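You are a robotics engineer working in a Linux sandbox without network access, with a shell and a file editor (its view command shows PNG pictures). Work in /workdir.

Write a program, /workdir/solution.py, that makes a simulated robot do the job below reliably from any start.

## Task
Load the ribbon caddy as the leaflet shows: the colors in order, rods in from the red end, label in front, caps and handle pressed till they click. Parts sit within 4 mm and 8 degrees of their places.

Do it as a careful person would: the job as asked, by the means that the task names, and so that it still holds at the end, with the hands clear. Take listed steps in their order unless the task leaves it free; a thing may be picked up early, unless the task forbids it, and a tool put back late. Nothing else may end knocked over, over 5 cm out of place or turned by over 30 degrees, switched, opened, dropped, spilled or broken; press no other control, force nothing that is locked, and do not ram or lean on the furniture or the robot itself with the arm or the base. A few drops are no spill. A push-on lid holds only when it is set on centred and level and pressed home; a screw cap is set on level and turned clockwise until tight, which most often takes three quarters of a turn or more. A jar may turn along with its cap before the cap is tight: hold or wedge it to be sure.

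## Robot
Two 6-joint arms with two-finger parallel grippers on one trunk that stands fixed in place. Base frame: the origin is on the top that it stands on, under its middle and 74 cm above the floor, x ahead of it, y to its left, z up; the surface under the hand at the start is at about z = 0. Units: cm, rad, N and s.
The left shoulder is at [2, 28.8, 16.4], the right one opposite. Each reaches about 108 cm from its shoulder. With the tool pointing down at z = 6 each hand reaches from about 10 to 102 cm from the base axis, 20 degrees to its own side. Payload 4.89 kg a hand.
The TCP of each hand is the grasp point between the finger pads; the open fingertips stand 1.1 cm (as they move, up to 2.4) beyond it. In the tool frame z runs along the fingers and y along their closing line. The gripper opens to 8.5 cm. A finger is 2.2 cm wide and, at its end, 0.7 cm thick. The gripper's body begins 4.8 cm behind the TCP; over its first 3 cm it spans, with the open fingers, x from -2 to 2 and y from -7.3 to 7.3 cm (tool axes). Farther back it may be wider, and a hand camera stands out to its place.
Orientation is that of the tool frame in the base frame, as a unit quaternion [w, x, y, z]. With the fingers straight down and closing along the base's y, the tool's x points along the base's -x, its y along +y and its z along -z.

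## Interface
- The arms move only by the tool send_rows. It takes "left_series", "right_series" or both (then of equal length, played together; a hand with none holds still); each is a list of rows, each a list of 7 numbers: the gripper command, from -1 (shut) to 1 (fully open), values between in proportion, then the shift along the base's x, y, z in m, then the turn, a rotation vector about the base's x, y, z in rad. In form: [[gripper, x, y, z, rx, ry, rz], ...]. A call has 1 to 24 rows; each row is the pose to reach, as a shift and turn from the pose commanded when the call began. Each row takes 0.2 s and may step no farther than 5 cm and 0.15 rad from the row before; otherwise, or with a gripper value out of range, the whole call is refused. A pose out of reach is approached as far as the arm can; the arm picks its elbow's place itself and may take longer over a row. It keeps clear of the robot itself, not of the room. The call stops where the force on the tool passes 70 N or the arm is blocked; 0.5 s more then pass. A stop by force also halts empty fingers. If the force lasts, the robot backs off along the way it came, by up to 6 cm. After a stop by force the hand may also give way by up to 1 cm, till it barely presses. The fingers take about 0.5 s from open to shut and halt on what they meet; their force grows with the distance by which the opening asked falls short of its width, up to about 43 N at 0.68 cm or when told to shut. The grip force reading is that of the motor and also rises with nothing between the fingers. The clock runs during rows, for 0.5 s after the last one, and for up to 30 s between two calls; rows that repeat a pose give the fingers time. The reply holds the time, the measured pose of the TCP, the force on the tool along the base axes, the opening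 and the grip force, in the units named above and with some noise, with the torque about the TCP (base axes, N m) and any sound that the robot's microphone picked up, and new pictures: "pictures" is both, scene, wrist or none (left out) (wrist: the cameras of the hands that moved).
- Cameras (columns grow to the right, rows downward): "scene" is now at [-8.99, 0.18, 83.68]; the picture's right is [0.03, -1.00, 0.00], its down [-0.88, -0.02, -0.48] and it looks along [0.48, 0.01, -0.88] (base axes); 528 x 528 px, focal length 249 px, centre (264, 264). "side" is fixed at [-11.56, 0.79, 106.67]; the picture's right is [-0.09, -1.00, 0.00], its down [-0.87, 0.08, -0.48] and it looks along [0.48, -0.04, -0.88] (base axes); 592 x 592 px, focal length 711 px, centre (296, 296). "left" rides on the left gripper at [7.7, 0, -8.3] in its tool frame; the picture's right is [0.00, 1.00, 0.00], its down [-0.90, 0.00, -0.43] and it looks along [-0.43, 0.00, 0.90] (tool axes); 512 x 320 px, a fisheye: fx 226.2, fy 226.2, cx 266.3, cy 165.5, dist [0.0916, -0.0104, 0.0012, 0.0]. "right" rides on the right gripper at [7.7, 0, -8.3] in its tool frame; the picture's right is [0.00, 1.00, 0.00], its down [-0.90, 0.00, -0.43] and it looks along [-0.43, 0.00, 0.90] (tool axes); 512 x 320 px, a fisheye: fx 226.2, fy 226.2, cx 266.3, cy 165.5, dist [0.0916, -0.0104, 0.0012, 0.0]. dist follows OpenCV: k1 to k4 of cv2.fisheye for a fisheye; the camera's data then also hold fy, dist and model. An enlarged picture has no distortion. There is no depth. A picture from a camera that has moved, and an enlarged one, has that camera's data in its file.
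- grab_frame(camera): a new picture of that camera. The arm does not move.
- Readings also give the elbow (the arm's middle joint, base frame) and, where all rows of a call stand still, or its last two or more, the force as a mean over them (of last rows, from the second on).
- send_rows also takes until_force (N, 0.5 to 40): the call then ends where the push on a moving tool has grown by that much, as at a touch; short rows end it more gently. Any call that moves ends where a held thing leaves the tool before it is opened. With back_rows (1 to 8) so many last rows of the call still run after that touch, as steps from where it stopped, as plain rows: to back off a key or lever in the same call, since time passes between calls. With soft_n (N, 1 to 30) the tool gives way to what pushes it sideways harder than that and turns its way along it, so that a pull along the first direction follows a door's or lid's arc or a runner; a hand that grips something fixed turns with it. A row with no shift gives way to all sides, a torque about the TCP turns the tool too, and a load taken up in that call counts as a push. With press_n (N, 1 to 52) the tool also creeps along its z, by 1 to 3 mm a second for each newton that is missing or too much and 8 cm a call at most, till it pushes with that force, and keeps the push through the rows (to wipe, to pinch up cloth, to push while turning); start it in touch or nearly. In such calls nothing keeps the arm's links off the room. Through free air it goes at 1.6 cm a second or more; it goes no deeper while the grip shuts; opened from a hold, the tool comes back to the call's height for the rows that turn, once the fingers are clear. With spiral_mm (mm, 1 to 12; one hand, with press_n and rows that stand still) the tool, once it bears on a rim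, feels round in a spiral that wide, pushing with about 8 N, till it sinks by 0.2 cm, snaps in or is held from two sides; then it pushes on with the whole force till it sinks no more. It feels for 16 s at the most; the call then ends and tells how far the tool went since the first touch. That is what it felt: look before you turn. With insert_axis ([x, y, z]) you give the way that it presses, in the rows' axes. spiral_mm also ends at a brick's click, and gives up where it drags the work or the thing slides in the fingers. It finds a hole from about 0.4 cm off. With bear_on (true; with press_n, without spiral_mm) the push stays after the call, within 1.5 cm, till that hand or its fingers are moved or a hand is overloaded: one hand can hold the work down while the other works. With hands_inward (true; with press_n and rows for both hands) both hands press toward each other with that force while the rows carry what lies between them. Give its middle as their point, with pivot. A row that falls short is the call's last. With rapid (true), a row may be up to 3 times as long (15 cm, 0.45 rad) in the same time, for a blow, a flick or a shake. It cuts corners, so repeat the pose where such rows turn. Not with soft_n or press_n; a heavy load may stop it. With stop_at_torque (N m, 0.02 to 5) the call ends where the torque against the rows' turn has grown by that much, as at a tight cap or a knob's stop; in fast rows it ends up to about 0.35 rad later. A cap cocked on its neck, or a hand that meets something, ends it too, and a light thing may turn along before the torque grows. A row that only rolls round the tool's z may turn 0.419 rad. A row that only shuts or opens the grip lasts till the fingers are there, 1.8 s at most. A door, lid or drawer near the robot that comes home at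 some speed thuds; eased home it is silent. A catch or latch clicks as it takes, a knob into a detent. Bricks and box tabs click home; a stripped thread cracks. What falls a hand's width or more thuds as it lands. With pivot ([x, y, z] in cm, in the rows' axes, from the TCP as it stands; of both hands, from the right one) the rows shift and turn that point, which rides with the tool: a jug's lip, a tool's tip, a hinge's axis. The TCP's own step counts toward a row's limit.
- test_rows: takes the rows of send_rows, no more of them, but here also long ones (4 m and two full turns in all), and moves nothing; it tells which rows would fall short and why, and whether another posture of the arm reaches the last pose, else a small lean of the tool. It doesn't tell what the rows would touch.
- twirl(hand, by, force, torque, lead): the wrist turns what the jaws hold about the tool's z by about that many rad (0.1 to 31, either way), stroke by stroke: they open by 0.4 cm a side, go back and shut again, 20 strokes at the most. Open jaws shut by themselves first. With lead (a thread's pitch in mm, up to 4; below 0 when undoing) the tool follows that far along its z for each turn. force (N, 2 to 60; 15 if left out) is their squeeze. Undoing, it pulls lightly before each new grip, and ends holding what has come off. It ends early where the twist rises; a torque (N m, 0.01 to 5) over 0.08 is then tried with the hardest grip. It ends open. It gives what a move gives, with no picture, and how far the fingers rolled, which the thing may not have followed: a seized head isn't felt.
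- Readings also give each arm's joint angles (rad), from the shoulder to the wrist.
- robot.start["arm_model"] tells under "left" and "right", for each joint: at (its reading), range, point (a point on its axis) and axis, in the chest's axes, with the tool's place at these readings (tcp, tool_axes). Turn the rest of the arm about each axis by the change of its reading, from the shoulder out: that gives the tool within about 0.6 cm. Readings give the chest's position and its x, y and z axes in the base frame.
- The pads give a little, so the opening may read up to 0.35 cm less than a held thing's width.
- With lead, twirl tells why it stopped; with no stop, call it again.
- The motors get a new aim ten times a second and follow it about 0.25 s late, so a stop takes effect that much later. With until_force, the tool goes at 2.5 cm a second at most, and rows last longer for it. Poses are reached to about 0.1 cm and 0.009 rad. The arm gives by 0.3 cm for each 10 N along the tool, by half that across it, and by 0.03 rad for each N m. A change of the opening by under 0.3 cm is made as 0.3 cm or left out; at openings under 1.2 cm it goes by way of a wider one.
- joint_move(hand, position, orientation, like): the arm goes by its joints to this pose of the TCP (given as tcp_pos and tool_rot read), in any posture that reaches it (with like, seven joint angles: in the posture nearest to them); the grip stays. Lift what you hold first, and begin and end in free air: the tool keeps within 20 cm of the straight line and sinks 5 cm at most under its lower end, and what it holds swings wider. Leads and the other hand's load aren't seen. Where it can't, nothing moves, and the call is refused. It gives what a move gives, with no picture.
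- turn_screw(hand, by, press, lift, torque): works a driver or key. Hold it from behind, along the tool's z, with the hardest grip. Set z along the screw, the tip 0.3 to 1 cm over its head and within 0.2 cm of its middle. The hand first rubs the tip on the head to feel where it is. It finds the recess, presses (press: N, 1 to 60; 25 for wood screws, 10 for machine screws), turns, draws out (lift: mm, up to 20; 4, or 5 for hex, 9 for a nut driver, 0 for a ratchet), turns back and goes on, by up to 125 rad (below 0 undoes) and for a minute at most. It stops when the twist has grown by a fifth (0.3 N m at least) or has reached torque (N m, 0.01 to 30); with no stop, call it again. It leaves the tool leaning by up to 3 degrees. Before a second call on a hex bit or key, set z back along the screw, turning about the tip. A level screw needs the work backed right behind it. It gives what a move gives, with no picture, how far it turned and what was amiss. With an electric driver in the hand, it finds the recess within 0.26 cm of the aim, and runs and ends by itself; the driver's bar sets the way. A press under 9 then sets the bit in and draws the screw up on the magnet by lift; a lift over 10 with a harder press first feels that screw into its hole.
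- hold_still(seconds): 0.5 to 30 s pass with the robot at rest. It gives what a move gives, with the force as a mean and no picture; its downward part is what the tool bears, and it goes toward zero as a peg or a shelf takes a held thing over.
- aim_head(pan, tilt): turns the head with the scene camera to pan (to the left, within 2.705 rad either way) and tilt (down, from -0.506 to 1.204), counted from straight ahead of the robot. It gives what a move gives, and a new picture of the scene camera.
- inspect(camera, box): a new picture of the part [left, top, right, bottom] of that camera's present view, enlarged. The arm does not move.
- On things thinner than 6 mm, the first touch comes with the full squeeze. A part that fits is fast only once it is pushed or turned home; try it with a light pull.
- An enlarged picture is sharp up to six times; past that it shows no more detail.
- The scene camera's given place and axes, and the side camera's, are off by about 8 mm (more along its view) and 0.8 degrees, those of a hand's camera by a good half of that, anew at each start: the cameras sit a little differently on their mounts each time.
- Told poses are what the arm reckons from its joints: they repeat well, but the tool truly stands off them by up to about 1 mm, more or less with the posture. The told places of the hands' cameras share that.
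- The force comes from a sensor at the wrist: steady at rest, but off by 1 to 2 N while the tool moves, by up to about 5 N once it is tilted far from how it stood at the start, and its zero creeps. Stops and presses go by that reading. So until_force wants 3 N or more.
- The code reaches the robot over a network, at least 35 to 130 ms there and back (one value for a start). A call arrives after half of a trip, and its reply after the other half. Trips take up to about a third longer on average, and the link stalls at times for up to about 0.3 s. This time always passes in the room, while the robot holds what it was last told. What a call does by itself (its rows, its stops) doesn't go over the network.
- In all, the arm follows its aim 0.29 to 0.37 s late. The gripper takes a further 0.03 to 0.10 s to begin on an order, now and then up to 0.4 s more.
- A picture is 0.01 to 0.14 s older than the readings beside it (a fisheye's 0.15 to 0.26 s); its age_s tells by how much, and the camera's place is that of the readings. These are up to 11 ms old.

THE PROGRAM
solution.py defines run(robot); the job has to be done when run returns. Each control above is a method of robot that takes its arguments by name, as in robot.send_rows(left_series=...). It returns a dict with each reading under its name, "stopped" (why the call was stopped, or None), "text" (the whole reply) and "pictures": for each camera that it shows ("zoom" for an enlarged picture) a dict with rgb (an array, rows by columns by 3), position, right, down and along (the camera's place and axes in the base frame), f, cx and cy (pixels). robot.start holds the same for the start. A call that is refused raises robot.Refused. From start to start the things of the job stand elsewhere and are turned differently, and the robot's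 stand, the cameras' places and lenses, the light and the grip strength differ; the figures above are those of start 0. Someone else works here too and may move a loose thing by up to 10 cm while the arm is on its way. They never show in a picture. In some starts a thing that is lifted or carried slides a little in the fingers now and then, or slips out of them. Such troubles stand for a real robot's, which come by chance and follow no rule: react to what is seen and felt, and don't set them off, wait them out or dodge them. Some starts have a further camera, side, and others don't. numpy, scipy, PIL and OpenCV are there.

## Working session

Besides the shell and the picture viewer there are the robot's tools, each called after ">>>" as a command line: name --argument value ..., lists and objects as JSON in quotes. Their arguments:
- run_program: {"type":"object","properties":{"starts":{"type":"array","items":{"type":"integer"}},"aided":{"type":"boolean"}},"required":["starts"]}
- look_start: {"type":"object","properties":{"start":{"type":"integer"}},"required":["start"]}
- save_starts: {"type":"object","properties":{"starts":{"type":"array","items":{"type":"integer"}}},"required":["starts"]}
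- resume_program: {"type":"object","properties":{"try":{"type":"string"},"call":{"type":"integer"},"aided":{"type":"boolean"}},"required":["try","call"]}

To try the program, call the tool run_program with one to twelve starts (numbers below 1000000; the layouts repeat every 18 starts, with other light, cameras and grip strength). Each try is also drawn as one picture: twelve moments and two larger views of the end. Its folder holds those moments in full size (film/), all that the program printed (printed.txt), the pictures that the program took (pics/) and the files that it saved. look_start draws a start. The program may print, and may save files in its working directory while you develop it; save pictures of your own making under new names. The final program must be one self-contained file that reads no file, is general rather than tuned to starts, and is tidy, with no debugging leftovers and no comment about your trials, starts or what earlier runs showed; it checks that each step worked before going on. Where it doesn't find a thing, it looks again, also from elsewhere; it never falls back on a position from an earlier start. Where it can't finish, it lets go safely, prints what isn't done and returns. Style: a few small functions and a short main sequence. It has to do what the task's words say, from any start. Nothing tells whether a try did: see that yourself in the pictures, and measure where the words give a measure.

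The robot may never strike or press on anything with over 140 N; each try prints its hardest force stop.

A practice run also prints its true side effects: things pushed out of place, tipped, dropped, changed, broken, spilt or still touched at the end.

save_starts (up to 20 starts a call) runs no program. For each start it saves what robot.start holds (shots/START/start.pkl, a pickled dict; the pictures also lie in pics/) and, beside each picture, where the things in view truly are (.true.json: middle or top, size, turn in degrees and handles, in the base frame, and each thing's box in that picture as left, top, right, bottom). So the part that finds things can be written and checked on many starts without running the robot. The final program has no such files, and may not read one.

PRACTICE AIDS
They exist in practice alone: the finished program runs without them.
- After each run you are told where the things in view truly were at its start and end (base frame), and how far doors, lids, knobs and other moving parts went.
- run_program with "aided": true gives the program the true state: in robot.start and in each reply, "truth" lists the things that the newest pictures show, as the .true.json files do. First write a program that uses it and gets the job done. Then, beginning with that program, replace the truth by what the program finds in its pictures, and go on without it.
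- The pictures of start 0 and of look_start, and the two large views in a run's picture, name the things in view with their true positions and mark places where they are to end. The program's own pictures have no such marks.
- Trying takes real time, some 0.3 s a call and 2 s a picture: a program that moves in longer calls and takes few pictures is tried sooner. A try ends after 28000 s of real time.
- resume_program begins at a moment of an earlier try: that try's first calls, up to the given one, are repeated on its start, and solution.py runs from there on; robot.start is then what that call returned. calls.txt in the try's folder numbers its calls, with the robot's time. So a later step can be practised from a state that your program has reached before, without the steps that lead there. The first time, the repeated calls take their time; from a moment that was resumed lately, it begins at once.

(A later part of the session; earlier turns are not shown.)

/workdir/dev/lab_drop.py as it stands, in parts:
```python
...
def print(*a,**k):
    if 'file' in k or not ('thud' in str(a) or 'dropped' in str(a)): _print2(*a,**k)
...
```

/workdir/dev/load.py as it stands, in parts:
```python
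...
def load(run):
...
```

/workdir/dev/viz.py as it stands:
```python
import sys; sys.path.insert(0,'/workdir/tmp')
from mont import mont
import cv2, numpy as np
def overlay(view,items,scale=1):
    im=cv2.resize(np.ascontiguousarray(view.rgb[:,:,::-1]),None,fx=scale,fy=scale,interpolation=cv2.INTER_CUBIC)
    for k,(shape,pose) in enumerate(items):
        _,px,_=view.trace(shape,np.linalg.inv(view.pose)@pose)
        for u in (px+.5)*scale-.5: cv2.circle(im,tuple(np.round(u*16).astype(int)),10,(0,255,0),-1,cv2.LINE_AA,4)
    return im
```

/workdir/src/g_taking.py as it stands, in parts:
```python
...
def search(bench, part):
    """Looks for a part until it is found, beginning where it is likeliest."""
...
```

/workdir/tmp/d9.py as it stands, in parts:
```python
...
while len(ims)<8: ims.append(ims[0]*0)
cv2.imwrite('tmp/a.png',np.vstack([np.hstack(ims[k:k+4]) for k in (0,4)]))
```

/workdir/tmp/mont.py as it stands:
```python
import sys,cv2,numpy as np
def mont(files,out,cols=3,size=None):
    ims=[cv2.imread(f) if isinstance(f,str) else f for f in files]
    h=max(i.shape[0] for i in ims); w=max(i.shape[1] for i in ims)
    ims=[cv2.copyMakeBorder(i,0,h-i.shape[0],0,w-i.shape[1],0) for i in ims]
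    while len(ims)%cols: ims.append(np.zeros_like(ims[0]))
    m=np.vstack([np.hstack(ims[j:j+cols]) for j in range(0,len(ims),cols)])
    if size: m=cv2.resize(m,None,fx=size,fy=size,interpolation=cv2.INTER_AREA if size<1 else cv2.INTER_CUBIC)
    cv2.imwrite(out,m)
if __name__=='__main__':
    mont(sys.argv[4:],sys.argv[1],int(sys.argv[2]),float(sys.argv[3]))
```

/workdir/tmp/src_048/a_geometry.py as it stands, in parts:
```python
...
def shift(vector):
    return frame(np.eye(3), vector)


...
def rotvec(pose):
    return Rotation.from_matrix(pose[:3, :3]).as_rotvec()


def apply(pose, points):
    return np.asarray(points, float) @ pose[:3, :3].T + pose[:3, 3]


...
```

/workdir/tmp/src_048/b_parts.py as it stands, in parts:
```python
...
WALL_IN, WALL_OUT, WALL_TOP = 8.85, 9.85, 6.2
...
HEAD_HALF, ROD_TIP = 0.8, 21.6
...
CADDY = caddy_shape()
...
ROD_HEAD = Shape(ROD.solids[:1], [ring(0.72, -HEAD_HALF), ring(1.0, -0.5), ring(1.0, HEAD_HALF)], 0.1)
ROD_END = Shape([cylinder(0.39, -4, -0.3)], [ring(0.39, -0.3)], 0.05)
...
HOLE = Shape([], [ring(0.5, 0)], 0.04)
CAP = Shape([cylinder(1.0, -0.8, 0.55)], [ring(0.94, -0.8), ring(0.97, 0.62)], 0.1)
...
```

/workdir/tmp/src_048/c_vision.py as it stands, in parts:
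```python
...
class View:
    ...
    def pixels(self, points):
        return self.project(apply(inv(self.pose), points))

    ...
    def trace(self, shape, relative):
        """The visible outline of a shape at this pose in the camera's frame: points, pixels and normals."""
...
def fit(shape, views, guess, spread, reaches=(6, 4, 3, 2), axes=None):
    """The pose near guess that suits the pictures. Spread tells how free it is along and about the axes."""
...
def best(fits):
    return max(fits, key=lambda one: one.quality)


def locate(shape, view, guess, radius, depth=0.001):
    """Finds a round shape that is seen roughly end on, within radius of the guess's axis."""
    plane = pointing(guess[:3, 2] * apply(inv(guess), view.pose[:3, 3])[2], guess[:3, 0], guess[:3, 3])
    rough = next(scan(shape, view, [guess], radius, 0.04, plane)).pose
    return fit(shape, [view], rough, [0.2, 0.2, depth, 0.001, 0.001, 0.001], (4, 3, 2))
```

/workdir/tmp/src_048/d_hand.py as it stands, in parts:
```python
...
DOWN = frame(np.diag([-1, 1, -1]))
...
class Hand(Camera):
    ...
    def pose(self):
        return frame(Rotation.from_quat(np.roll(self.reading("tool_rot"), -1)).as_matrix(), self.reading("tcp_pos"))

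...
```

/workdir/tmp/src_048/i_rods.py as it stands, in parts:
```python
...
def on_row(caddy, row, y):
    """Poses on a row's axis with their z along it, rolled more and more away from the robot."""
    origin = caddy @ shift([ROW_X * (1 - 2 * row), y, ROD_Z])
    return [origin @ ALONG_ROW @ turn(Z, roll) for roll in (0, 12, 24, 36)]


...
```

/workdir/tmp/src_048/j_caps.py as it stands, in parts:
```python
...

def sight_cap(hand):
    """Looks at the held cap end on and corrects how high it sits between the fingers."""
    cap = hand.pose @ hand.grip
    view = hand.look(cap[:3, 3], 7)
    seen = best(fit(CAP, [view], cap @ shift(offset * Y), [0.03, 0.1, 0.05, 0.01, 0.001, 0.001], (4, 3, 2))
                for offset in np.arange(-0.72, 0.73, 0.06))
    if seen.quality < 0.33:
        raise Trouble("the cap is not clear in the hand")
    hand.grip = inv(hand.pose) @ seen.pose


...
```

```bash
cd /workdir; export OMP_NUM_THREADS=1 OPENBLAS_NUM_THREADS=1; cat dev/load.py; python - <<'EOF'
exec(open('/workdir/dev/load.py').read())
L=load('048_start305')
print(L['caddy'][:3,3])
for i,d in enumerate(L['views']):
    if 564<=d['call']<=680: print(i,d['call'],d['tag'],d['cam'],d['tools']['right'][:3,3].round(1),d['tools']['left'][:3,3].round(1),d['point'].round(1), d['grips']['right'][:3,3].round(2))
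for t in L['tests']:
    if 600<t['call']<660: print(t['call'],t['hand'],t['text'][:200])
for i,d in enumerate(L['views']):
    if 440<=d['call']<=460: print(i,d['call'],d['tag'])
EOF
sed -n 604,622p runs/048_start305/calls.txt; sed -n 447,460p runs/048_start306/calls.txt
```

```text
import sys,pickle,glob,os
sys.path.insert(0,'/workdir/dev'); sys.path.insert(0,'/workdir/tmp')
exec(''.join(open(f).read() for f in sorted(glob.glob('/workdir/src/*.py'))))
from viz import overlay, mont
np.set_printoptions(precision=3,suppress=True,linewidth=200)
def load(run):
    L=pickle.load(open(f'/workdir/runs/{run}/log.pkl','rb'))
    for d in L['views']:
        d['view']=View(d['rgb'],d['pose'],d['focal'],d['centre'],[Solid(*b) for b in d['blockers']])
    W={}
    for d in L['views']:
        if 'white' in d: d['view'].white=d['white']
        elif d['cam']!='scene' and d['tag']!='calibrate' and 'black reel' in L['states']:
            h=d['cam']
            if h not in W:
                S=L['states']['black reel']; corr=S['hands'][h=='right']['correction']
                wall = apply(S['caddy'] @ shift([0, WALL_OUT - 0.5, WALL_TOP]), np.linspace(-6.5 * X, 6.5 * X))
                W[h]=np.nanmedian([e['view'].colour(apply(e['pose']@inv(e['pose']@corr),wall)) for e in L['views'] if e['tag']=='calibrate' and e['cam']==h],axis=0)
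            d['view'].white=W[h]
    return L
def recal(L):
    for h in('left','right'):
        V=[d['view'] for d in L['views'] if d['tag'] in('calibrate','cal') and d['cam']==h]
        if not V: continue
        c,s=solve_mount(V,L['caddy'])
        for d in L['views']:
            if d['cam']==h and d['tag'] not in('calibrate','cal'): d['view'].pose=d['view'].pose@inv(d['corr'])@c
def true_of(d,key):
    return [t for t in (d['truth'] or []) if key in t['name']]
[34.433  2.522  0.047]
114 569 regard right [35.8  2.4 23. ] [42.4 37.5 24.1] [34.4  2.5  4. ] [-0.64  0.03  2.02]
115 572 regard right [45.1  2.4 24.8] [42.4 37.5 24.1] [44.6  2.4  2. ] [-0.64  0.03  2.02]
116 575 survey right [55.1 -1.7 24.9] [42.4 37.5 24.1] [44.6  2.4  2. ] [-0.64  0.03  2.02]
117 578 examine right [46.2  2.4 10.5] [42.4 37.5 24.1] [44.6  2.4  1.4] [-0.64  0.03  2.02]
118 596 regard right [35.8  2.6 23. ] [42.4 37.6 24.1] [34.4  2.5  4. ] [0.01 0.   2.3 ]
119 603 regard right [35.9  2.4 23. ] [42.4 37.5 24. ] [34.4  2.5  4. ] [0.01 0.   2.3 ]
120 606 regard right [ 44.  -21.5  24.8] [42.4 37.5 24. ] [ 43.4 -21.5   2. ] [0.01 0.   2.3 ]
121 609 survey right [ 54.  -25.5  24.8] [42.4 37.5 24. ] [ 43.4 -21.5   2. ] [0.01 0.   2.3 ]
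122 612 examine right [ 48.5 -26.6  10.4] [42.4 37.5 24. ] [ 48.5 -20.1   0.5] [0.01 0.   2.3 ]
123 627 regard right [35.9  2.4 23. ] [42.3 37.6 24.1] [34.4  2.5  4. ] [6.51 0.   2.82]
124 634 regard right [35.9  2.5 23.1] [42.4 37.6 24. ] [34.4  2.5  4. ] [6.51 0.   2.82]
125 643 regard right [35.9  2.5 22.9] [42.3 37.6 24.1] [34.4  2.5  4. ] [6.51 0.   2.82]
126 650 regard right [35.8  2.5 23. ] [42.4 37.6 24. ] [34.4  2.5  4. ] [6.51 0.   2.82]
127 670 regard right [35.8  2.5 23. ] [42.4 37.6 24. ] [34.4  2.5  4. ] [6.51 0.   2.82]
128 677 regard right [35.8  2.5 23. ] [42.4 37.5 24. ] [34.4  2.5  4. ] [6.51 0.   2.82]
129 680 regard right [32.5  4.5 24.9] [42.4 37.5 24. ] [31.9  4.5  2. ] [6.51 0.   2.82]
90 440 examine
91 452 sight_rod
92 458 sight_tip
93 460 sight_tip
604 997.7 s test_rows
605 1001.0 s send_rows
606 1001.1 s inspect
607 1001.2 s test_rows
608 1003.8 s send_rows
609 1003.8 s inspect
610 1010.1 s test_rows
611 1014.4 s send_rows
612 1014.5 s inspect
613 1014.8 s test_rows
614 1016.7 s send_rows
615 1020.5 s send_rows
616 1021.6 s send_rows
617 1022.7 s send_rows
618 1024.0 s send_rows
619 1024.9 s send_rows
620 1025.8 s send_rows
621 1025.9 s test_rows
622 1027.8 s send_rows
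447 761.0 s send_rows
448 761.1 s inspect
449 762.8 s send_rows
450 765.2 s send_rows
451 766.7 s send_rows
452 767.9 s send_rows
453 769.3 s send_rows
454 770.6 s send_rows
455 771.5 s send_rows
456 771.7 s test_rows
457 774.6 s send_rows
458 777.3 s send_rows
459 778.4 s send_rows
460 779.6 s send_rows
```

```bash
cd /workdir; sed -n 1,96p src/b_parts.py | head -60; python - <<'EOF'
import glob,re
for f in sorted(glob.glob('/workdir/runs/04[568]_start*/trace.txt')):
    L=open(f).read().split('\n'); out=[]
    for i,l in enumerate(L):
        if 'locate ROD_END' in l:
            v=[]
            for m in L[i+1:]:
                if 'feel_in' in m: v.append(re.search(r'left (-?[\d.]+)',m).group(1))
                else: break
            out.append(' '.join(v))
    print(f.split('/')[3],' | '.join(out))
EOF
```

```text
# ---------------------------------------------------------------- the kit

MAT_TOP = 0.8
WALL_IN, WALL_OUT, WALL_TOP = 8.85, 9.85, 6.2
POST_TOP, NOTCH_FLOOR = 11.4, 10.0
ROW_X, ROD_Z, POCKET_PITCH = 3.8, 4.6, 3.3
SLOT_X, SLOT_TOP = -7.8, 2.4
HEAD_HALF, ROD_TIP = 0.8, 21.6
ROD_HOME = -WALL_OUT - HEAD_HALF
ALONG_ROW = turn(X, -90)

# The leaflet's rows, each from the red end to the white one.
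BACK_ROW = ("black", "yellow", "green", "blue", "purple")
FRONT_ROW = ("brown", "orange", "red", "pink", "white")


def caddy_shape():
    half = [(7.2, 1.8), (7.2, WALL_TOP), (1.6, WALL_TOP), (1.6, POST_TOP), (0.58, POST_TOP),
            (0.43, POST_TOP - 0.15), (0.43, NOTCH_FLOOR)]
    profile = half + [(-x, z) for x, z in reversed(half)]
    holder = ((-8.4, -7.2), (-3.4, 3.4), (MAT_TOP, SLOT_TOP))
    solids = [box((-7.2, 7.2), (-WALL_OUT, WALL_OUT), (MAT_TOP, 1.8)), box(*holder)]
    edges = box_edges(*holder)
    edges += [np.array([(SLOT_X + x, y, SLOT_TOP) for y in (-2.85, 2.85)]) for x in (-0.15, 0.15)]
    for side in (-1, 1):
        wall = (side * WALL_IN, side * WALL_OUT)
        solids += [box((-7.2, 7.2), wall, (1.7, WALL_TOP)), box((-1.6, 1.6), wall, (6, NOTCH_FLOOR)),
                   box((0.43, 1.6), wall, (9.8, POST_TOP)), box((-1.6, -0.43), wall, (9.8, POST_TOP)),
                   box((side * 1.6, side * 6), (-8.7, 8.7), (1.7, 3.1))]
        edges += prism(profile, *wall)
        edges += [apply(shift([x, y, ROD_Z]) @ ALONG_ROW, ring(0.5, 0)) for x in (-ROW_X, ROW_X) for y in wall]
    return Shape(solids, edges, 0.4)


def handle_shape():
    """Only the ends of the handle have edges sharp enough to measure by."""
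    edges = []
    for end in (-1, 1):
        edges += box_edges((-0.4, 0.4), (8.75 * end, WALL_OUT * end), (-0.7, 0.7))[1:]
        edges += [np.array([(x, y * end, z) for y in (6.7, 8.5)]) for x in (-0.81, 0.81) for z in (-0.5, 0.5)]
        edges += [np.array([(x, 8.72 * end, z) for x in (-0.6, 0.6)]) for z in (-0.55, 0.55)]
    return Shape([box((-0.81, 0.81), (-8.72, 8.72), (-0.55, 0.55)),
                  box((-0.4, 0.4), (-WALL_OUT, WALL_OUT), (-0.7, 0.7))], edges, 0.06)


CADDY = caddy_shape()
HANDLE = handle_shape()
CARD, CARD_STAND = ((-0.1, 0.1), (-2.8, 2.8), (-1.7, 1.7)), ((-0.9, 0.9), (-3.4, 3.4), (-2, -0.8))
CARD_TOP = np.linspace([0, -2.5, 1.7], [0, 2.5, 1.7])
LABEL = Shape([box(*CARD)], box_edges(*CARD), 0.1)
LABEL_CORNERS = Shape(LABEL.solids, [np.array([(x, y, z) for x in CARD[0]]) for y in CARD[1] for z in CARD[2]], 0.01)
STANDING_LABEL = Shape([box(*CARD), box(*CARD_STAND)], box_edges(*CARD) + box_edges(*CARD_STAND), 0.15)
REEL = Shape([cylinder(2.5, 0.72, 0.9), cylinder(2.5, -0.9, -0.72), cylinder(2.3, -0.72, 0.72)],
             [ring(radius, z * side) for radius, z in ((0.8, 0.9), (1.25, 0.9), (2.25, 0.9), (2.5, 0.9), (2.5, 0.72))
              for side in (-1, 1)], 0.25)
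ROD = Shape([cylinder(1.0, -0.5, HEAD_HALF), cylinder(0.4, HEAD_HALF, ROD_TIP - 0.3)],
            [ring(0.72, -HEAD_HALF), ring(1.0, -0.5), ring(1.0, HEAD_HALF), ring(0.25, ROD_TIP)], 0.15)
ROD_HEAD = Shape(ROD.solids[:1], [ring(0.72, -HEAD_HALF), ring(1.0, -0.5), ring(1.0, HEAD_HALF)], 0.1)
ROD_END = Shape([cylinder(0.39, -4, -0.3)], [ring(0.39, -0.3)], 0.05)
ROD_STUB = Shape([cylinder(0.39, -1, -0.3)], [ring(0.39, -0.3), ring(0.27, 0)], 0.04)
045_start198 0.08 0.00 | 0.04 0.02
045_start199 0.02 -0.05 | 0.03 0.07
045_start200 0.02 -0.05 | -0.00 -0.02
045_start201 0.02 0.07 | -0.03 -0.03
045_start202 -0.04 -0.04 | -0.01 0.00
045_start203 0.04 -0.05 | 0.01 0.01
045_start204 0.00 -0.04 | -0.00 -0.08
045_start205 -0.02 -0.01 | 0.05 0.04
045_start206 0.03 -0.02 | -0.06 -0.01
045_start207 -0.03 0.08 | -0.05 0.04
045_start208 -0.03 -0.02 | 0.05 0.12
045_start209 0.06 0.00 | -0.01 0.00
046_start210 -0.05 -0.02 | -0.00 0.03
046_start211 -0.00 -0.02 | 0.06 -0.00
046_start212 -0.02 -0.03 | 0.01 0.00
046_start213 0.00 -0.01 | 0.06 -0.00
046_start214 0.00 0.01 | 0.03 0.03
046_start215 -0.03 -0.05 | 0.02 0.08
046_start229 0.06 0.01 | -0.02 0.07
046_start238 0.07 0.06 | 0.02 -0.01
046_start240 -0.01 -0.00 | 0.02 0.00
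046_start247 -0.02 0.01 | 0.03 0.00
046_start252 0.00 -0.02 | -0.02 -0.02
046_start265 0.04 0.08 | 0.02 -0.06
048_start300 0.04 -0.05 | 0.00 -0.02
048_start301 0.06 -0.02 | 0.06 -0.01
048_start302 0.01 -0.05 | 0.83 0.71 17.55 17.46 17.38 17.22 17.09 16.91 16.81 | 0.08 -0.04
048_start303 -0.01 -0.02 | 0.05 -0.05
048_start304 -0.04 -0.05 | 0.03 -0.06
048_start305 0.04 0.04 | -0.01 -0.02
048_start306 0.02 -0.02 | 0.23 | -0.01 -0.05
048_start307 0.01 -0.02 | 0.04 -0.01
048_start308 -0.01 -0.01 | 0.02 -0.03
048_start309 0.04 0.06 | 0.02 0.06
048_start310 0.04 -0.07 | 0.08 0.07
048_start312 0.97 0.82 0.76 17.61 17.57 17.44 17.32 17.15 17.08 16.93 | 0.01 0.04 | 0.02 0.03
```

```bash
cd /workdir; export OMP_NUM_THREADS=1 OPENBLAS_NUM_THREADS=1; grep -h -A1 "locate ROD_HEAD" runs/048_start*/trace.txt | grep -v '^--' | paste - - | cut -c1-130; cat dev/viz.py; python - <<'EOF'
exec(open('/workdir/dev/load.py').read())
ims=[]
for run in ('048_start302','048_start312','048_start306'):
    L=load(run)
    S=[d for d in L['views'] if d['tag']=='sight_rod']
    for d in S:
        print(run,d['call'],d['tools']['right'][:3,3],np.degrees(rotvec(d['tools']['right']@DOWN)),d['grips']['right'][:3,3])
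        im=cv2.resize(np.ascontiguousarray(d['rgb'][:,:,::-1]),(500,500),interpolation=cv2.INTER_AREA); cv2.putText(im,'%s %d'%(run,d['call']),(4,16),0,.5,(0,255,0),1); ims.append(im)
while len(ims)%3: ims.append(ims[0]*0)
cv2.imwrite('tmp/a.png',np.vstack([np.hstack(ims[k:k+3]) for k in range(0,len(ims),3)]))
EOF
```

```text
[393] locate ROD_HEAD 0.60 [ 0.04  0.31 -0.23]	[393] locate ROD_END 0.74 [ 0.3  -0.    0.09]
[432] locate ROD_HEAD 0.60 [-0.01  0.29 -0.34]	[432] locate ROD_END 0.77 [ 0.25  0.   -0.1 ]
[399] locate ROD_HEAD 0.65 [-0.    0.32 -0.16]	[399] locate ROD_END 0.80 [ 0.2   0.   -0.02]
[435] locate ROD_HEAD 0.61 [-0.02  0.27 -0.24]	[435] locate ROD_END 0.84 [ 0.05 -0.   -0.15]
[388] locate ROD_HEAD 0.64 [ 0.01  0.31 -0.23]	[388] locate ROD_END 0.75 [ 0.29 -0.    0.19]
[427] locate ROD_HEAD 0.65 [ 0.    0.33 -0.16]	[427] locate ROD_END 0.82 [0.22 0.   0.01]
[486] locate ROD_HEAD 0.64 [-0.01  0.31 -0.3 ]	[486] locate ROD_END 0.82 [-0.21  0.    0.02]
[456] locate ROD_HEAD 0.64 [ 0.01  0.26 -0.16]	[456] locate ROD_END 0.78 [0.25 0.   0.14]
[497] locate ROD_HEAD 0.64 [ 0.01  0.23 -0.22]	[497] locate ROD_END 0.81 [ 0.23 -0.   -0.06]
[417] locate ROD_HEAD 0.62 [-0.    0.19 -0.18]	[417] locate ROD_END 0.83 [0.17 0.   0.31]
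[454] locate ROD_HEAD 0.61 [ 0.01  0.15 -0.18]	[454] locate ROD_END 0.86 [ 0.14 -0.    0.2 ]
[411] locate ROD_HEAD 0.62 [ 0.    0.31 -0.17]	[411] locate ROD_END 0.81 [0.24 0.   0.17]
[452] locate ROD_HEAD 0.65 [-0.03  0.23 -0.14]	[452] locate ROD_END 0.79 [0.28 0.   0.04]
[407] locate ROD_HEAD 0.64 [ 0.06  0.33 -0.24]	[407] locate ROD_END 0.80 [0.28 0.   0.08]
[448] locate ROD_HEAD 0.63 [-0.03  0.3  -0.17]	[448] locate ROD_END 0.81 [0.24 0.   0.03]
[500] locate ROD_HEAD 0.66 [-0.08  0.3  -0.25]	[500] locate ROD_END 0.87 [-0.1   0.    0.03]
[392] locate ROD_HEAD 0.51 [ 0.05  0.37 -0.32]	[392] locate ROD_END 0.81 [ 0.18 -0.   -0.57]
[431] locate ROD_HEAD 0.64 [ 0.04  0.27 -0.3 ]	[431] locate ROD_END 0.80 [ 0.18 -0.    0.14]
[407] locate ROD_HEAD 0.65 [-0.03  0.31 -0.14]	[407] locate ROD_END 0.79 [0.2  0.   0.26]
[446] locate ROD_HEAD 0.62 [-0.01  0.29 -0.09]	[446] locate ROD_END 0.77 [ 0.29  0.   -0.04]
[391] locate ROD_HEAD 0.59 [ 0.01  0.25 -0.22]	[391] locate ROD_END 0.76 [ 0.33 -0.    0.  ]
[428] locate ROD_HEAD 0.59 [-0.03  0.19 -0.23]	[428] locate ROD_END 0.77 [ 0.27  0.   -0.01]
[420] locate ROD_HEAD 0.67 [-0.03  0.32 -0.18]	[420] locate ROD_END 0.79 [0.23 0.   0.17]
[464] locate ROD_HEAD 0.66 [-0.08  0.29 -0.05]	[464] locate ROD_END 0.80 [0.31 0.   0.08]
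[433] locate ROD_HEAD 0.66 [-0.01  0.19  0.02]	[433] locate ROD_END 0.84 [0.05 0.   0.12]
[504] locate ROD_HEAD 0.63 [ 0.03  0.11 -0.13]	[504] locate ROD_END 0.86 [ 0.06 -0.    0.25]
[541] locate ROD_HEAD 0.62 [ 0.01  0.19 -0.19]	[541] locate ROD_END 0.78 [-0.34 -0.    0.06]
import sys; sys.path.insert(0,'/workdir/tmp')
from mont import mont
import cv2, numpy as np
def overlay(view,items,scale=1):
    im=cv2.resize(np.ascontiguousarray(view.rgb[:,:,::-1]),None,fx=scale,fy=scale,interpolation=cv2.INTER_CUBIC)
    for k,(shape,pose) in enumerate(items):
        _,px,_=view.trace(shape,np.linalg.inv(view.pose)@pose)
        for u in (px+.5)*scale-.5: cv2.circle(im,tuple(np.round(u*16).astype(int)),10,(0,255,0),-1,cv2.LINE_AA,4)
    return im
048_start302 388 [ 38.39 -32.52   5.39] [ 16.762 -17.017  88.926] [-0.477  0.     2.223]
048_start302 427 [ 30.98 -32.41   4.87] [ 18.573 -17.933  88.894] [-0.459  0.     1.726]
048_start302 486 [ 30.58 -31.38   5.3 ] [ 19.203 -19.843  88.207] [-0.335  0.     2.186]
048_start312 433 [ 38.23 -22.38   4.97] [ 18.146 -18.146  88.174] [-0.47   0.     1.903]
048_start312 504 [ 38.44 -21.23   4.92] [ 18.573 -18.573  88.765] [-0.431  0.     1.802]
048_start312 541 [ 31.34 -21.18   5.31] [ 19.496 -19.111  89.143] [-0.372  0.     2.125]
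048_start306 407 [ 33.34 -37.57   5.32] [ 16.899 -16.643  89.105] [-0.426  0.     2.114]
048_start306 448 [ 26.02 -37.58   5.26] [26.496 -7.898 86.239] [-0.487  0.     2.109]
048_start306 500 [ 26.42 -37.75   5.17] [37.137 -0.382 81.65 ] [-0.384  0.     2.183]
```

View /workdir/tmp/a.png

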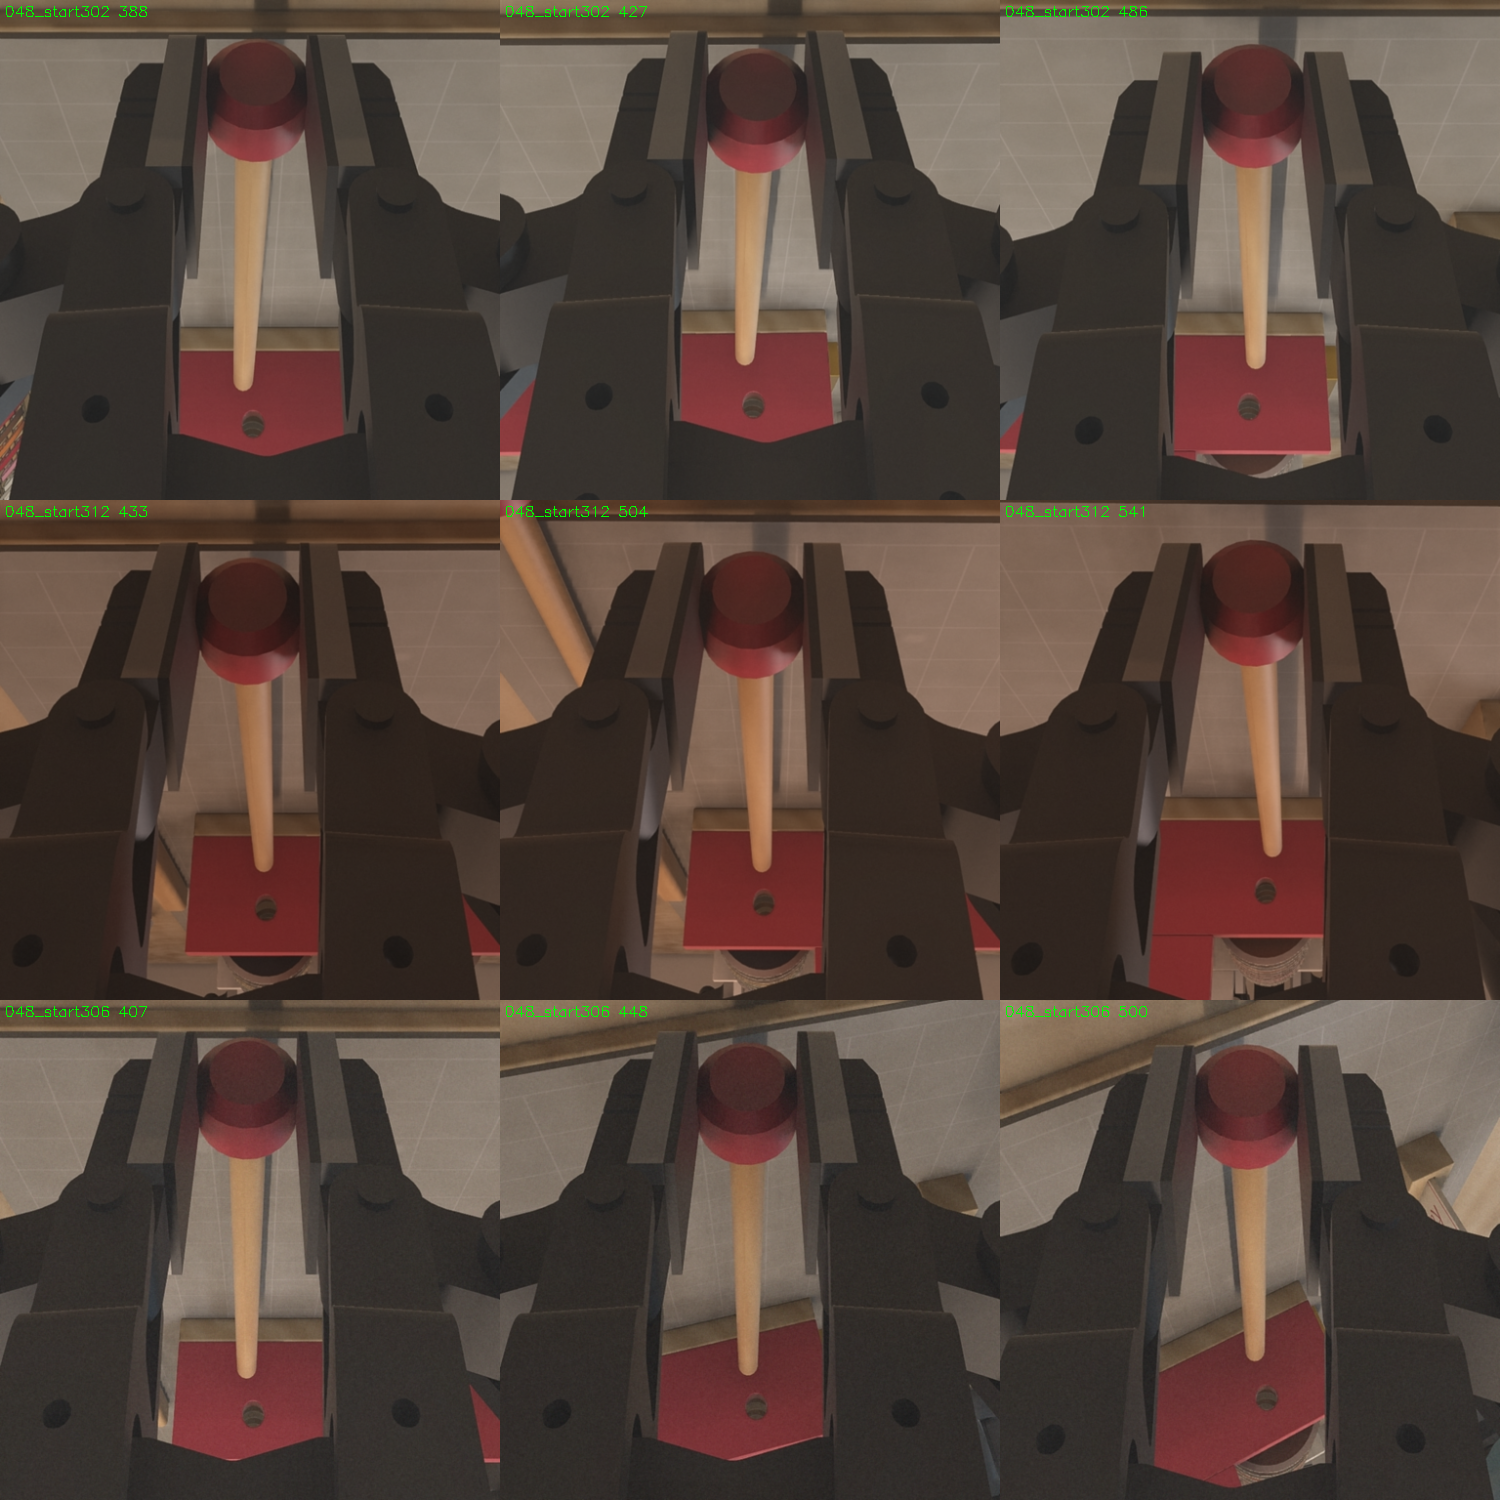

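```bash
cd /workdir; export OMP_NUM_THREADS=1 OPENBLAS_NUM_THREADS=1; cat > tmp/r1.py <<'EOF'
exec(open('/workdir/dev/load.py').read())
ims=[]
for run in ('048_start302','048_start312'):
    L=load(run)
    S=[d for d in L['views'] if d['tag']=='sight_rod']
    for d in S:
        view=d['view']; rod=d['tools']['right']@d['grips']['right']
        c=fit(CADDY, [view], d['caddy'], [0.2, 0.001, 0.2, 0.0001, 0.0001, 0.0001])
        head = locate(ROD_HEAD, view, rod, 1, depth=0.2)
        B=view.blockers; view.blockers=[]
        tip = locate(ROD_END, view, head.pose @ shift(ROD_TIP * Z), 3)
        view.blockers=B
        row=0 if d['step']=='rod0' else 1
        h=locate(HOLE,view,on_row(c.pose,row,-WALL_OUT)[0],0.6)
        print(run,d['call'],'caddy q%.2f'%c.quality,(c.pose-d['caddy'])[:3,3],'hole q%.2f'%h.quality,(h.pose-on_row(c.pose,row,-WALL_OUT)[0])[:3,3],'head',apply(inv(c.pose),head.pose[:3,3]),'tip',apply(inv(c.pose),tip.pose[:3,3]))
        im=overlay(view,[(CADDY,c.pose),(ROD_END,tip.pose)],2)
        p=(view.pixels(tip.pose[:3,3][None])[0]*2).astype(int); 
        im=np.pad(im,((250,250),(250,250),(0,0)))[p[1]+50:p[1]+550,p[0]:p[0]+500].copy()
        cv2.putText(im,'%s %d'%(run,d['call']),(4,16),0,.5,(0,255,0),1); ims.append(im)
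cv2.imwrite('tmp/a.png',np.vstack([np.hstack(ims[k:k+3]) for k in range(0,len(ims),3)]))
EOF
python tmp/r1.py; sed -n 125,150p runs/048_start312/trace.txt | cut -c1-110
```

```text
048_start302 388 caddy q0.37 [ 0.    -0.    -0.043] hole q0.00 [-0.04 -0.   -0.04] head [  3.817 -33.329   3.22 ] tip [  4.143 -11.73    3.434]
048_start302 427 caddy q0.39 [-0.066 -0.    -0.013] hole q0.00 [ 0.  0. -0.] head [ -3.691 -33.361   3.227] tip [ -3.453 -11.762   3.131]
048_start302 486 caddy q0.43 [-0.071  0.    -0.013] hole q0.00 [0. 0. 0.] head [ -3.772 -33.27    3.078] tip [ -4.073 -11.672   3.173]
048_start312 433 caddy q0.43 [ 0.017 -0.     0.051] hole q0.00 [ 0.  0. -0.] head [  3.737 -33.468   3.305] tip [  3.858 -11.868   3.275]
048_start312 504 caddy q0.43 [ 0.041 -0.     0.058] hole q0.00 [0. 0. 0.] head [  3.77  -33.502   3.182] tip [  3.868 -11.902   3.461]
048_start312 541 caddy q0.41 [0.036 0.    0.053] hole q0.41 [-0.009 -0.    -0.031] head [ -3.82  -33.416   3.209] tip [ -4.089 -11.815   3.312]
[456] shut right 1.94 30.5
[459] push right set_down left 0.03 F [-1.6 -1.4  0.5]
[461] Trying again: the rod does not go in.
[468] caddy 0.42 [ 0.26  0.07 -0.  ] -0.12
[468] caddy 0.81 [ 0.02 -0.01  0.  ] -0.01
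[473] caddy 0.80 [-0.01 -0.01  0.  ] 0.01
[495] push right take left 0.04 F [-1.7 -0.8 -0.1]
[497] shut right 2.02 31.1
[503] push left brace left 0.04 F [-1.7  2.2  0.1]
[504] locate ROD_HEAD 0.63 [ 0.03  0.11 -0.13]
[504] locate ROD_END 0.86 [ 0.06 -0.    0.25]
[506] push right feel_in left 0.01 F [-1.2 -0.8 -0.9]
[509] push right feel_in left 0.04 F [-1.8 -1.2 -1.1]
[510] locate HOLE 0.30 [ 0.03 -0.    0.03]
[510] tip [ 0.05 -0.   -0.21]
[512] locate HOLE 0.28 [ 0.02 -0.    0.03]
[512] tip [ 0.08 -0.   -0.06]
[513] push right thread left 0.07 F [-0.6 -3.6 -3.2]
[517] seat 0.70 0.23
[517] == rod1 call 517 t 905
[520] caddy 0.80 [0.08 0.16 0.  ] 0.66
[532] push right take left -0.01 F [-1.2 -0.7 -0.1]
[534] shut right 2.02 30.6
[540] push left brace left 0.03 F [-1.   2.6  0.5]
[541] locate ROD_HEAD 0.62 [ 0.01  0.19 -0.19]
[541] locate ROD_END 0.78 [-0.34 -0.    0.06]
```

View /workdir/tmp/a.png

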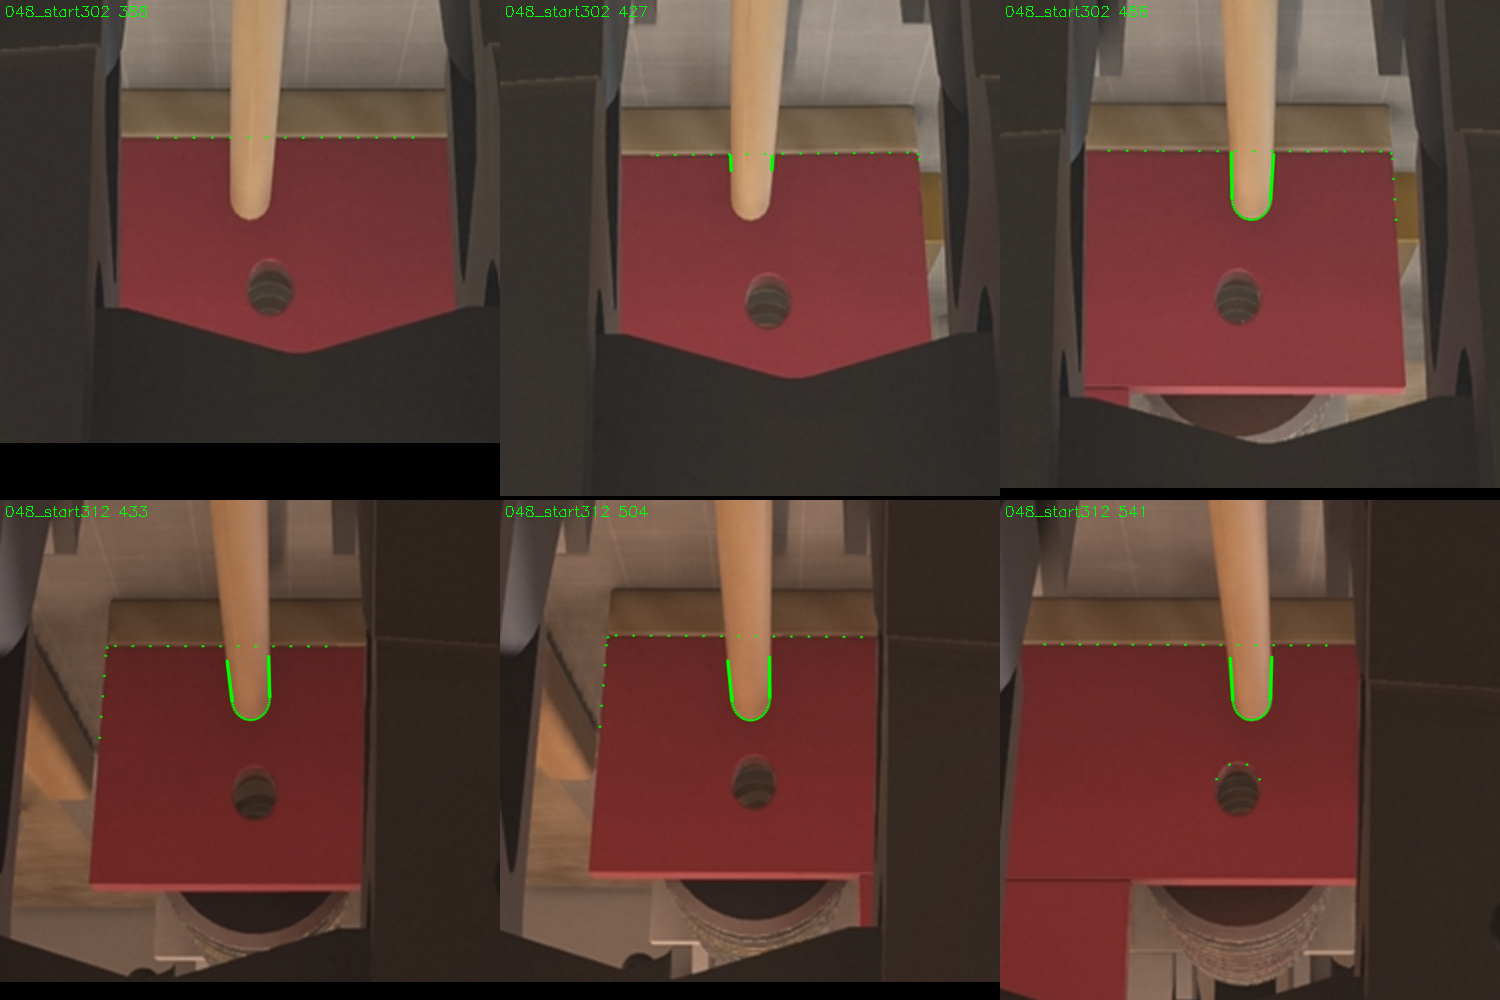

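```bash
cd /workdir; export OMP_NUM_THREADS=1 OPENBLAS_NUM_THREADS=1; sed -n 140,178p runs/048_start310/trace.txt | cut -c1-110; cat > tmp/r2.py <<'EOF'
exec(open('/workdir/dev/load.py').read())
ims=[]
L=load('048_start310')
for d in L['views']:
    if d['tag'] in('sight_cap','slip_on'):
        view=d['view']; cap=d['tools']['left']@d['grips']['left']
        items=[]
        if d['tag']=='sight_cap':
            F=[(fit(CAP, [view], cap @ shift(offset * Y), [0.03, 0.1, 0.05, 0.01, 0.001, 0.001], (4, 3, 2))) for offset in np.arange(-0.72, 0.73, 0.06)]
            s=best(F); items=[(CAP,s.pose)]
            print(d['call'],[(round(f.quality,2),round((inv(cap)@f.pose)[1,3],2)) for f in F])
        im=cv2.resize(overlay(view,items,2),(500,500),interpolation=cv2.INTER_AREA)
        cv2.putText(im,'%s %d'%(d['tag'],d['call']),(4,16),0,.5,(0,255,0),1); ims.append(im)
while len(ims)%3: ims.append(ims[0]*0)
cv2.imwrite('tmp/a.png',np.vstack([np.hstack(ims[k:k+3]) for k in range(0,len(ims),3)]))
EOF
python tmp/r2.py
```

```text
[481] == cap0 call 481 t 755
[484] caddy 0.82 [-0.03 -0.   -0.  ] -0.02
[490] push left take left -0.01 F [ 0.9  1.4 -1.8]
[492] shut left 1.98 30.0
[496] push right brace left 0.01 F [ 2.  -2.7  1.5]
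[500] locate ROD_STUB 0.42 [ 0.05  0.   -0.06]
[502] load cap moved [0.05 0.02 0.05]
[504] push left feel_in left 0.58 F [ 1.9  0.7 -2.9]
[506] push left feel_in left 0.87 F [ 1.9  1.1 -2.7]
[508] push left feel_in left 0.84 F [ 2.2  0.8 -2.2]
[510] push left feel_in left 0.81 F [ 1.8  1.9 -2.4]
[512] push left feel_in left 0.79 F [ 1.5  1.  -2.5]
[514] push left feel_in left 0.79 F [ 1.9  1.6 -2.7]
[516] push left feel_in left 0.76 F [ 1.9  2.5 -2.7]
[518] push left feel_in left 0.81 F [ 2.4  1.1 -2.5]
[520] push left feel_in left 0.76 F [ 2.2  1.4 -2.1]
[522] push left feel_in left 0.77 F [ 1.6  1.5 -2.5]
[524] push left feel_in left 0.74 F [ 2.1  1.8 -2.3]
[526] push left feel_in left 0.71 F [ 2.2  1.3 -2.6]
[528] push left feel_in left 0.75 F [ 2.2  0.9 -2.3]
[530] shut left 1.95 30.0
[534] push left set_down left 0.75 F [ 0.7  0.9 -2.2]
[537] Trying again: the cap does not go in.
[544] caddy 0.77 [0.03 0.02 0.  ] -0.05
[549] caddy 0.80 [-0.01 -0.05 -0.  ] 0.01
[555] push left take left 0.00 F [-0.7  0.6 -1.1]
[557] shut left 1.95 29.4
[561] push right brace left 0.01 F [ 2.4 -1.5  1.1]
[564] locate ROD_STUB 0.44 [ 0.07  0.   -0.09]
[566] load cap moved [0.05 0.03 0.13]
[568] push left feel_in left 0.05 F [ 2.   0.9 -2.6]
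[573]   [573] sound [('heard', 'snap')]
[577] == cap1 call 577 t 902
[580] caddy 0.80 [0.01 0.03 0.  ] 0.08
[586] push left take left 0.02 F [ 1.4  0.7 -1.7]
[588] shut left 1.95 30.0
[592] push right brace left 0.01 F [ 1.8 -1.6  1.5]
[596] locate ROD_STUB 0.50 [-0.07 -0.   -0.06]
[598] load cap moved [0.06 0.01 0.01]
502 [(np.float64(0.08), np.float64(-0.7)), (np.float64(0.09), np.float64(-0.69)), (np.float64(0.09), np.float64(-0.58)), (np.float64(0.11), np.float64(-0.5)), (np.float64(0.1), np.float64(-0.5)), (np.float64(0.07), np.float64(-0.44)), (np.float64(0.09), np.float64(-0.35)), (np.float64(0.09), np.float64(-0.35)), (np.float64(0.1), np.float64(-0.27)), (np.float64(0.25), np.float64(-0.12)), (np.float64(0.25), np.float64(-0.12)), (np.float64(0.3), np.float64(-0.04)), (np.float64(0.28), np.float64(0.01)), (np.float64(0.46), np.float64(0.07)), (np.float64(0.46), np.float64(0.07)), (np.float64(0.3), np.float64(0.13)), (np.float64(0.25), np.float64(0.2)), (np.float64(0.21), np.float64(0.29)), (np.float64(0.23), np.float64(0.3)), (np.float64(0.25), np.float64(0.32)), (np.float64(0.18), np.float64(0.36)), (np.float64(0.15), np.float64(0.4)), (np.float64(0.14), np.float64(0.57)), (np.float64(0.17), np.float64(0.61)), (np.float64(0.16), np.float64(0.66))]
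566 [(np.float64(0.07), np.float64(-0.76)), (np.float64(0.07), np.float64(-0.71)), (np.float64(0.06), np.float64(-0.61)), (np.float64(0.1), np.float64(-0.53)), (np.float64(0.09), np.float64(-0.53)), (np.float64(0.11), np.float64(-0.45)), (np.float64(0.13), np.float64(-0.36)), (np.float64(0.14), np.float64(-0.32)), (np.float64(0.15), np.float64(-0.27)), (np.float64(0.24), np.float64(-0.13)), (np.float64(0.23), np.float64(-0.1)), (np.float64(0.19), np.float64(-0.09)), (np.float64(0.29), np.float64(0.0)), (np.float64(0.33), np.float64(0.1)), (np.float64(0.39), np.float64(0.13)), (np.float64(0.37), np.float64(0.14)), (np.float64(0.19), np.float64(0.25)), (np.float64(0.18), np.float64(0.27)), (np.float64(0.13), np.float64(0.38)), (np.float64(0.14), np.float64(0.38)), (np.float64(0.14), np.float64(0.52)), (np.float64(0.17), np.float64(0.56)), (np.float64(0.15), np.float64(0.6)), (np.float64(0.15), np.float64(0.68)), (np.float64(0.15), np.float64(0.75))]
598 [(np.float64(0.06), np.float64(-0.79)), (np.float64(0.07), np.float64(-0.75)), (np.float64(0.08), np.float64(-0.61)), (np.float64(0.08), np.float64(-0.61)), (np.float64(0.08), np.float64(-0.54)), (np.float64(0.12), np.float64(-0.45)), (np.float64(0.1), np.float64(-0.36)), (np.float64(0.13), np.float64(-0.32)), (np.float64(0.14), np.float64(-0.27)), (np.float64(0.23), np.float64(-0.14)), (np.float64(0.23), np.float64(-0.13)), (np.float64(0.28), np.float64(-0.04)), (np.float64(0.41), np.float64(0.04)), (np.float64(0.41), np.float64(0.05)), (np.float64(0.31), np.float64(0.1)), (np.float64(0.3), np.float64(0.13)), (np.float64(0.17), np.float64(0.24)), (np.float64(0.18), np.float64(0.27)), (np.float64(0.17), np.float64(0.29)), (np.float64(0.16), np.float64(0.33)), (np.float64(0.15), np.float64(0.37)), (np.float64(0.13), np.float64(0.57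)), (np.float64(0.15), np.float64(0.58)), (np.float64(0.13), np.float64(0.63)), (np.float64(0.2), np.float64(0.67))]
```

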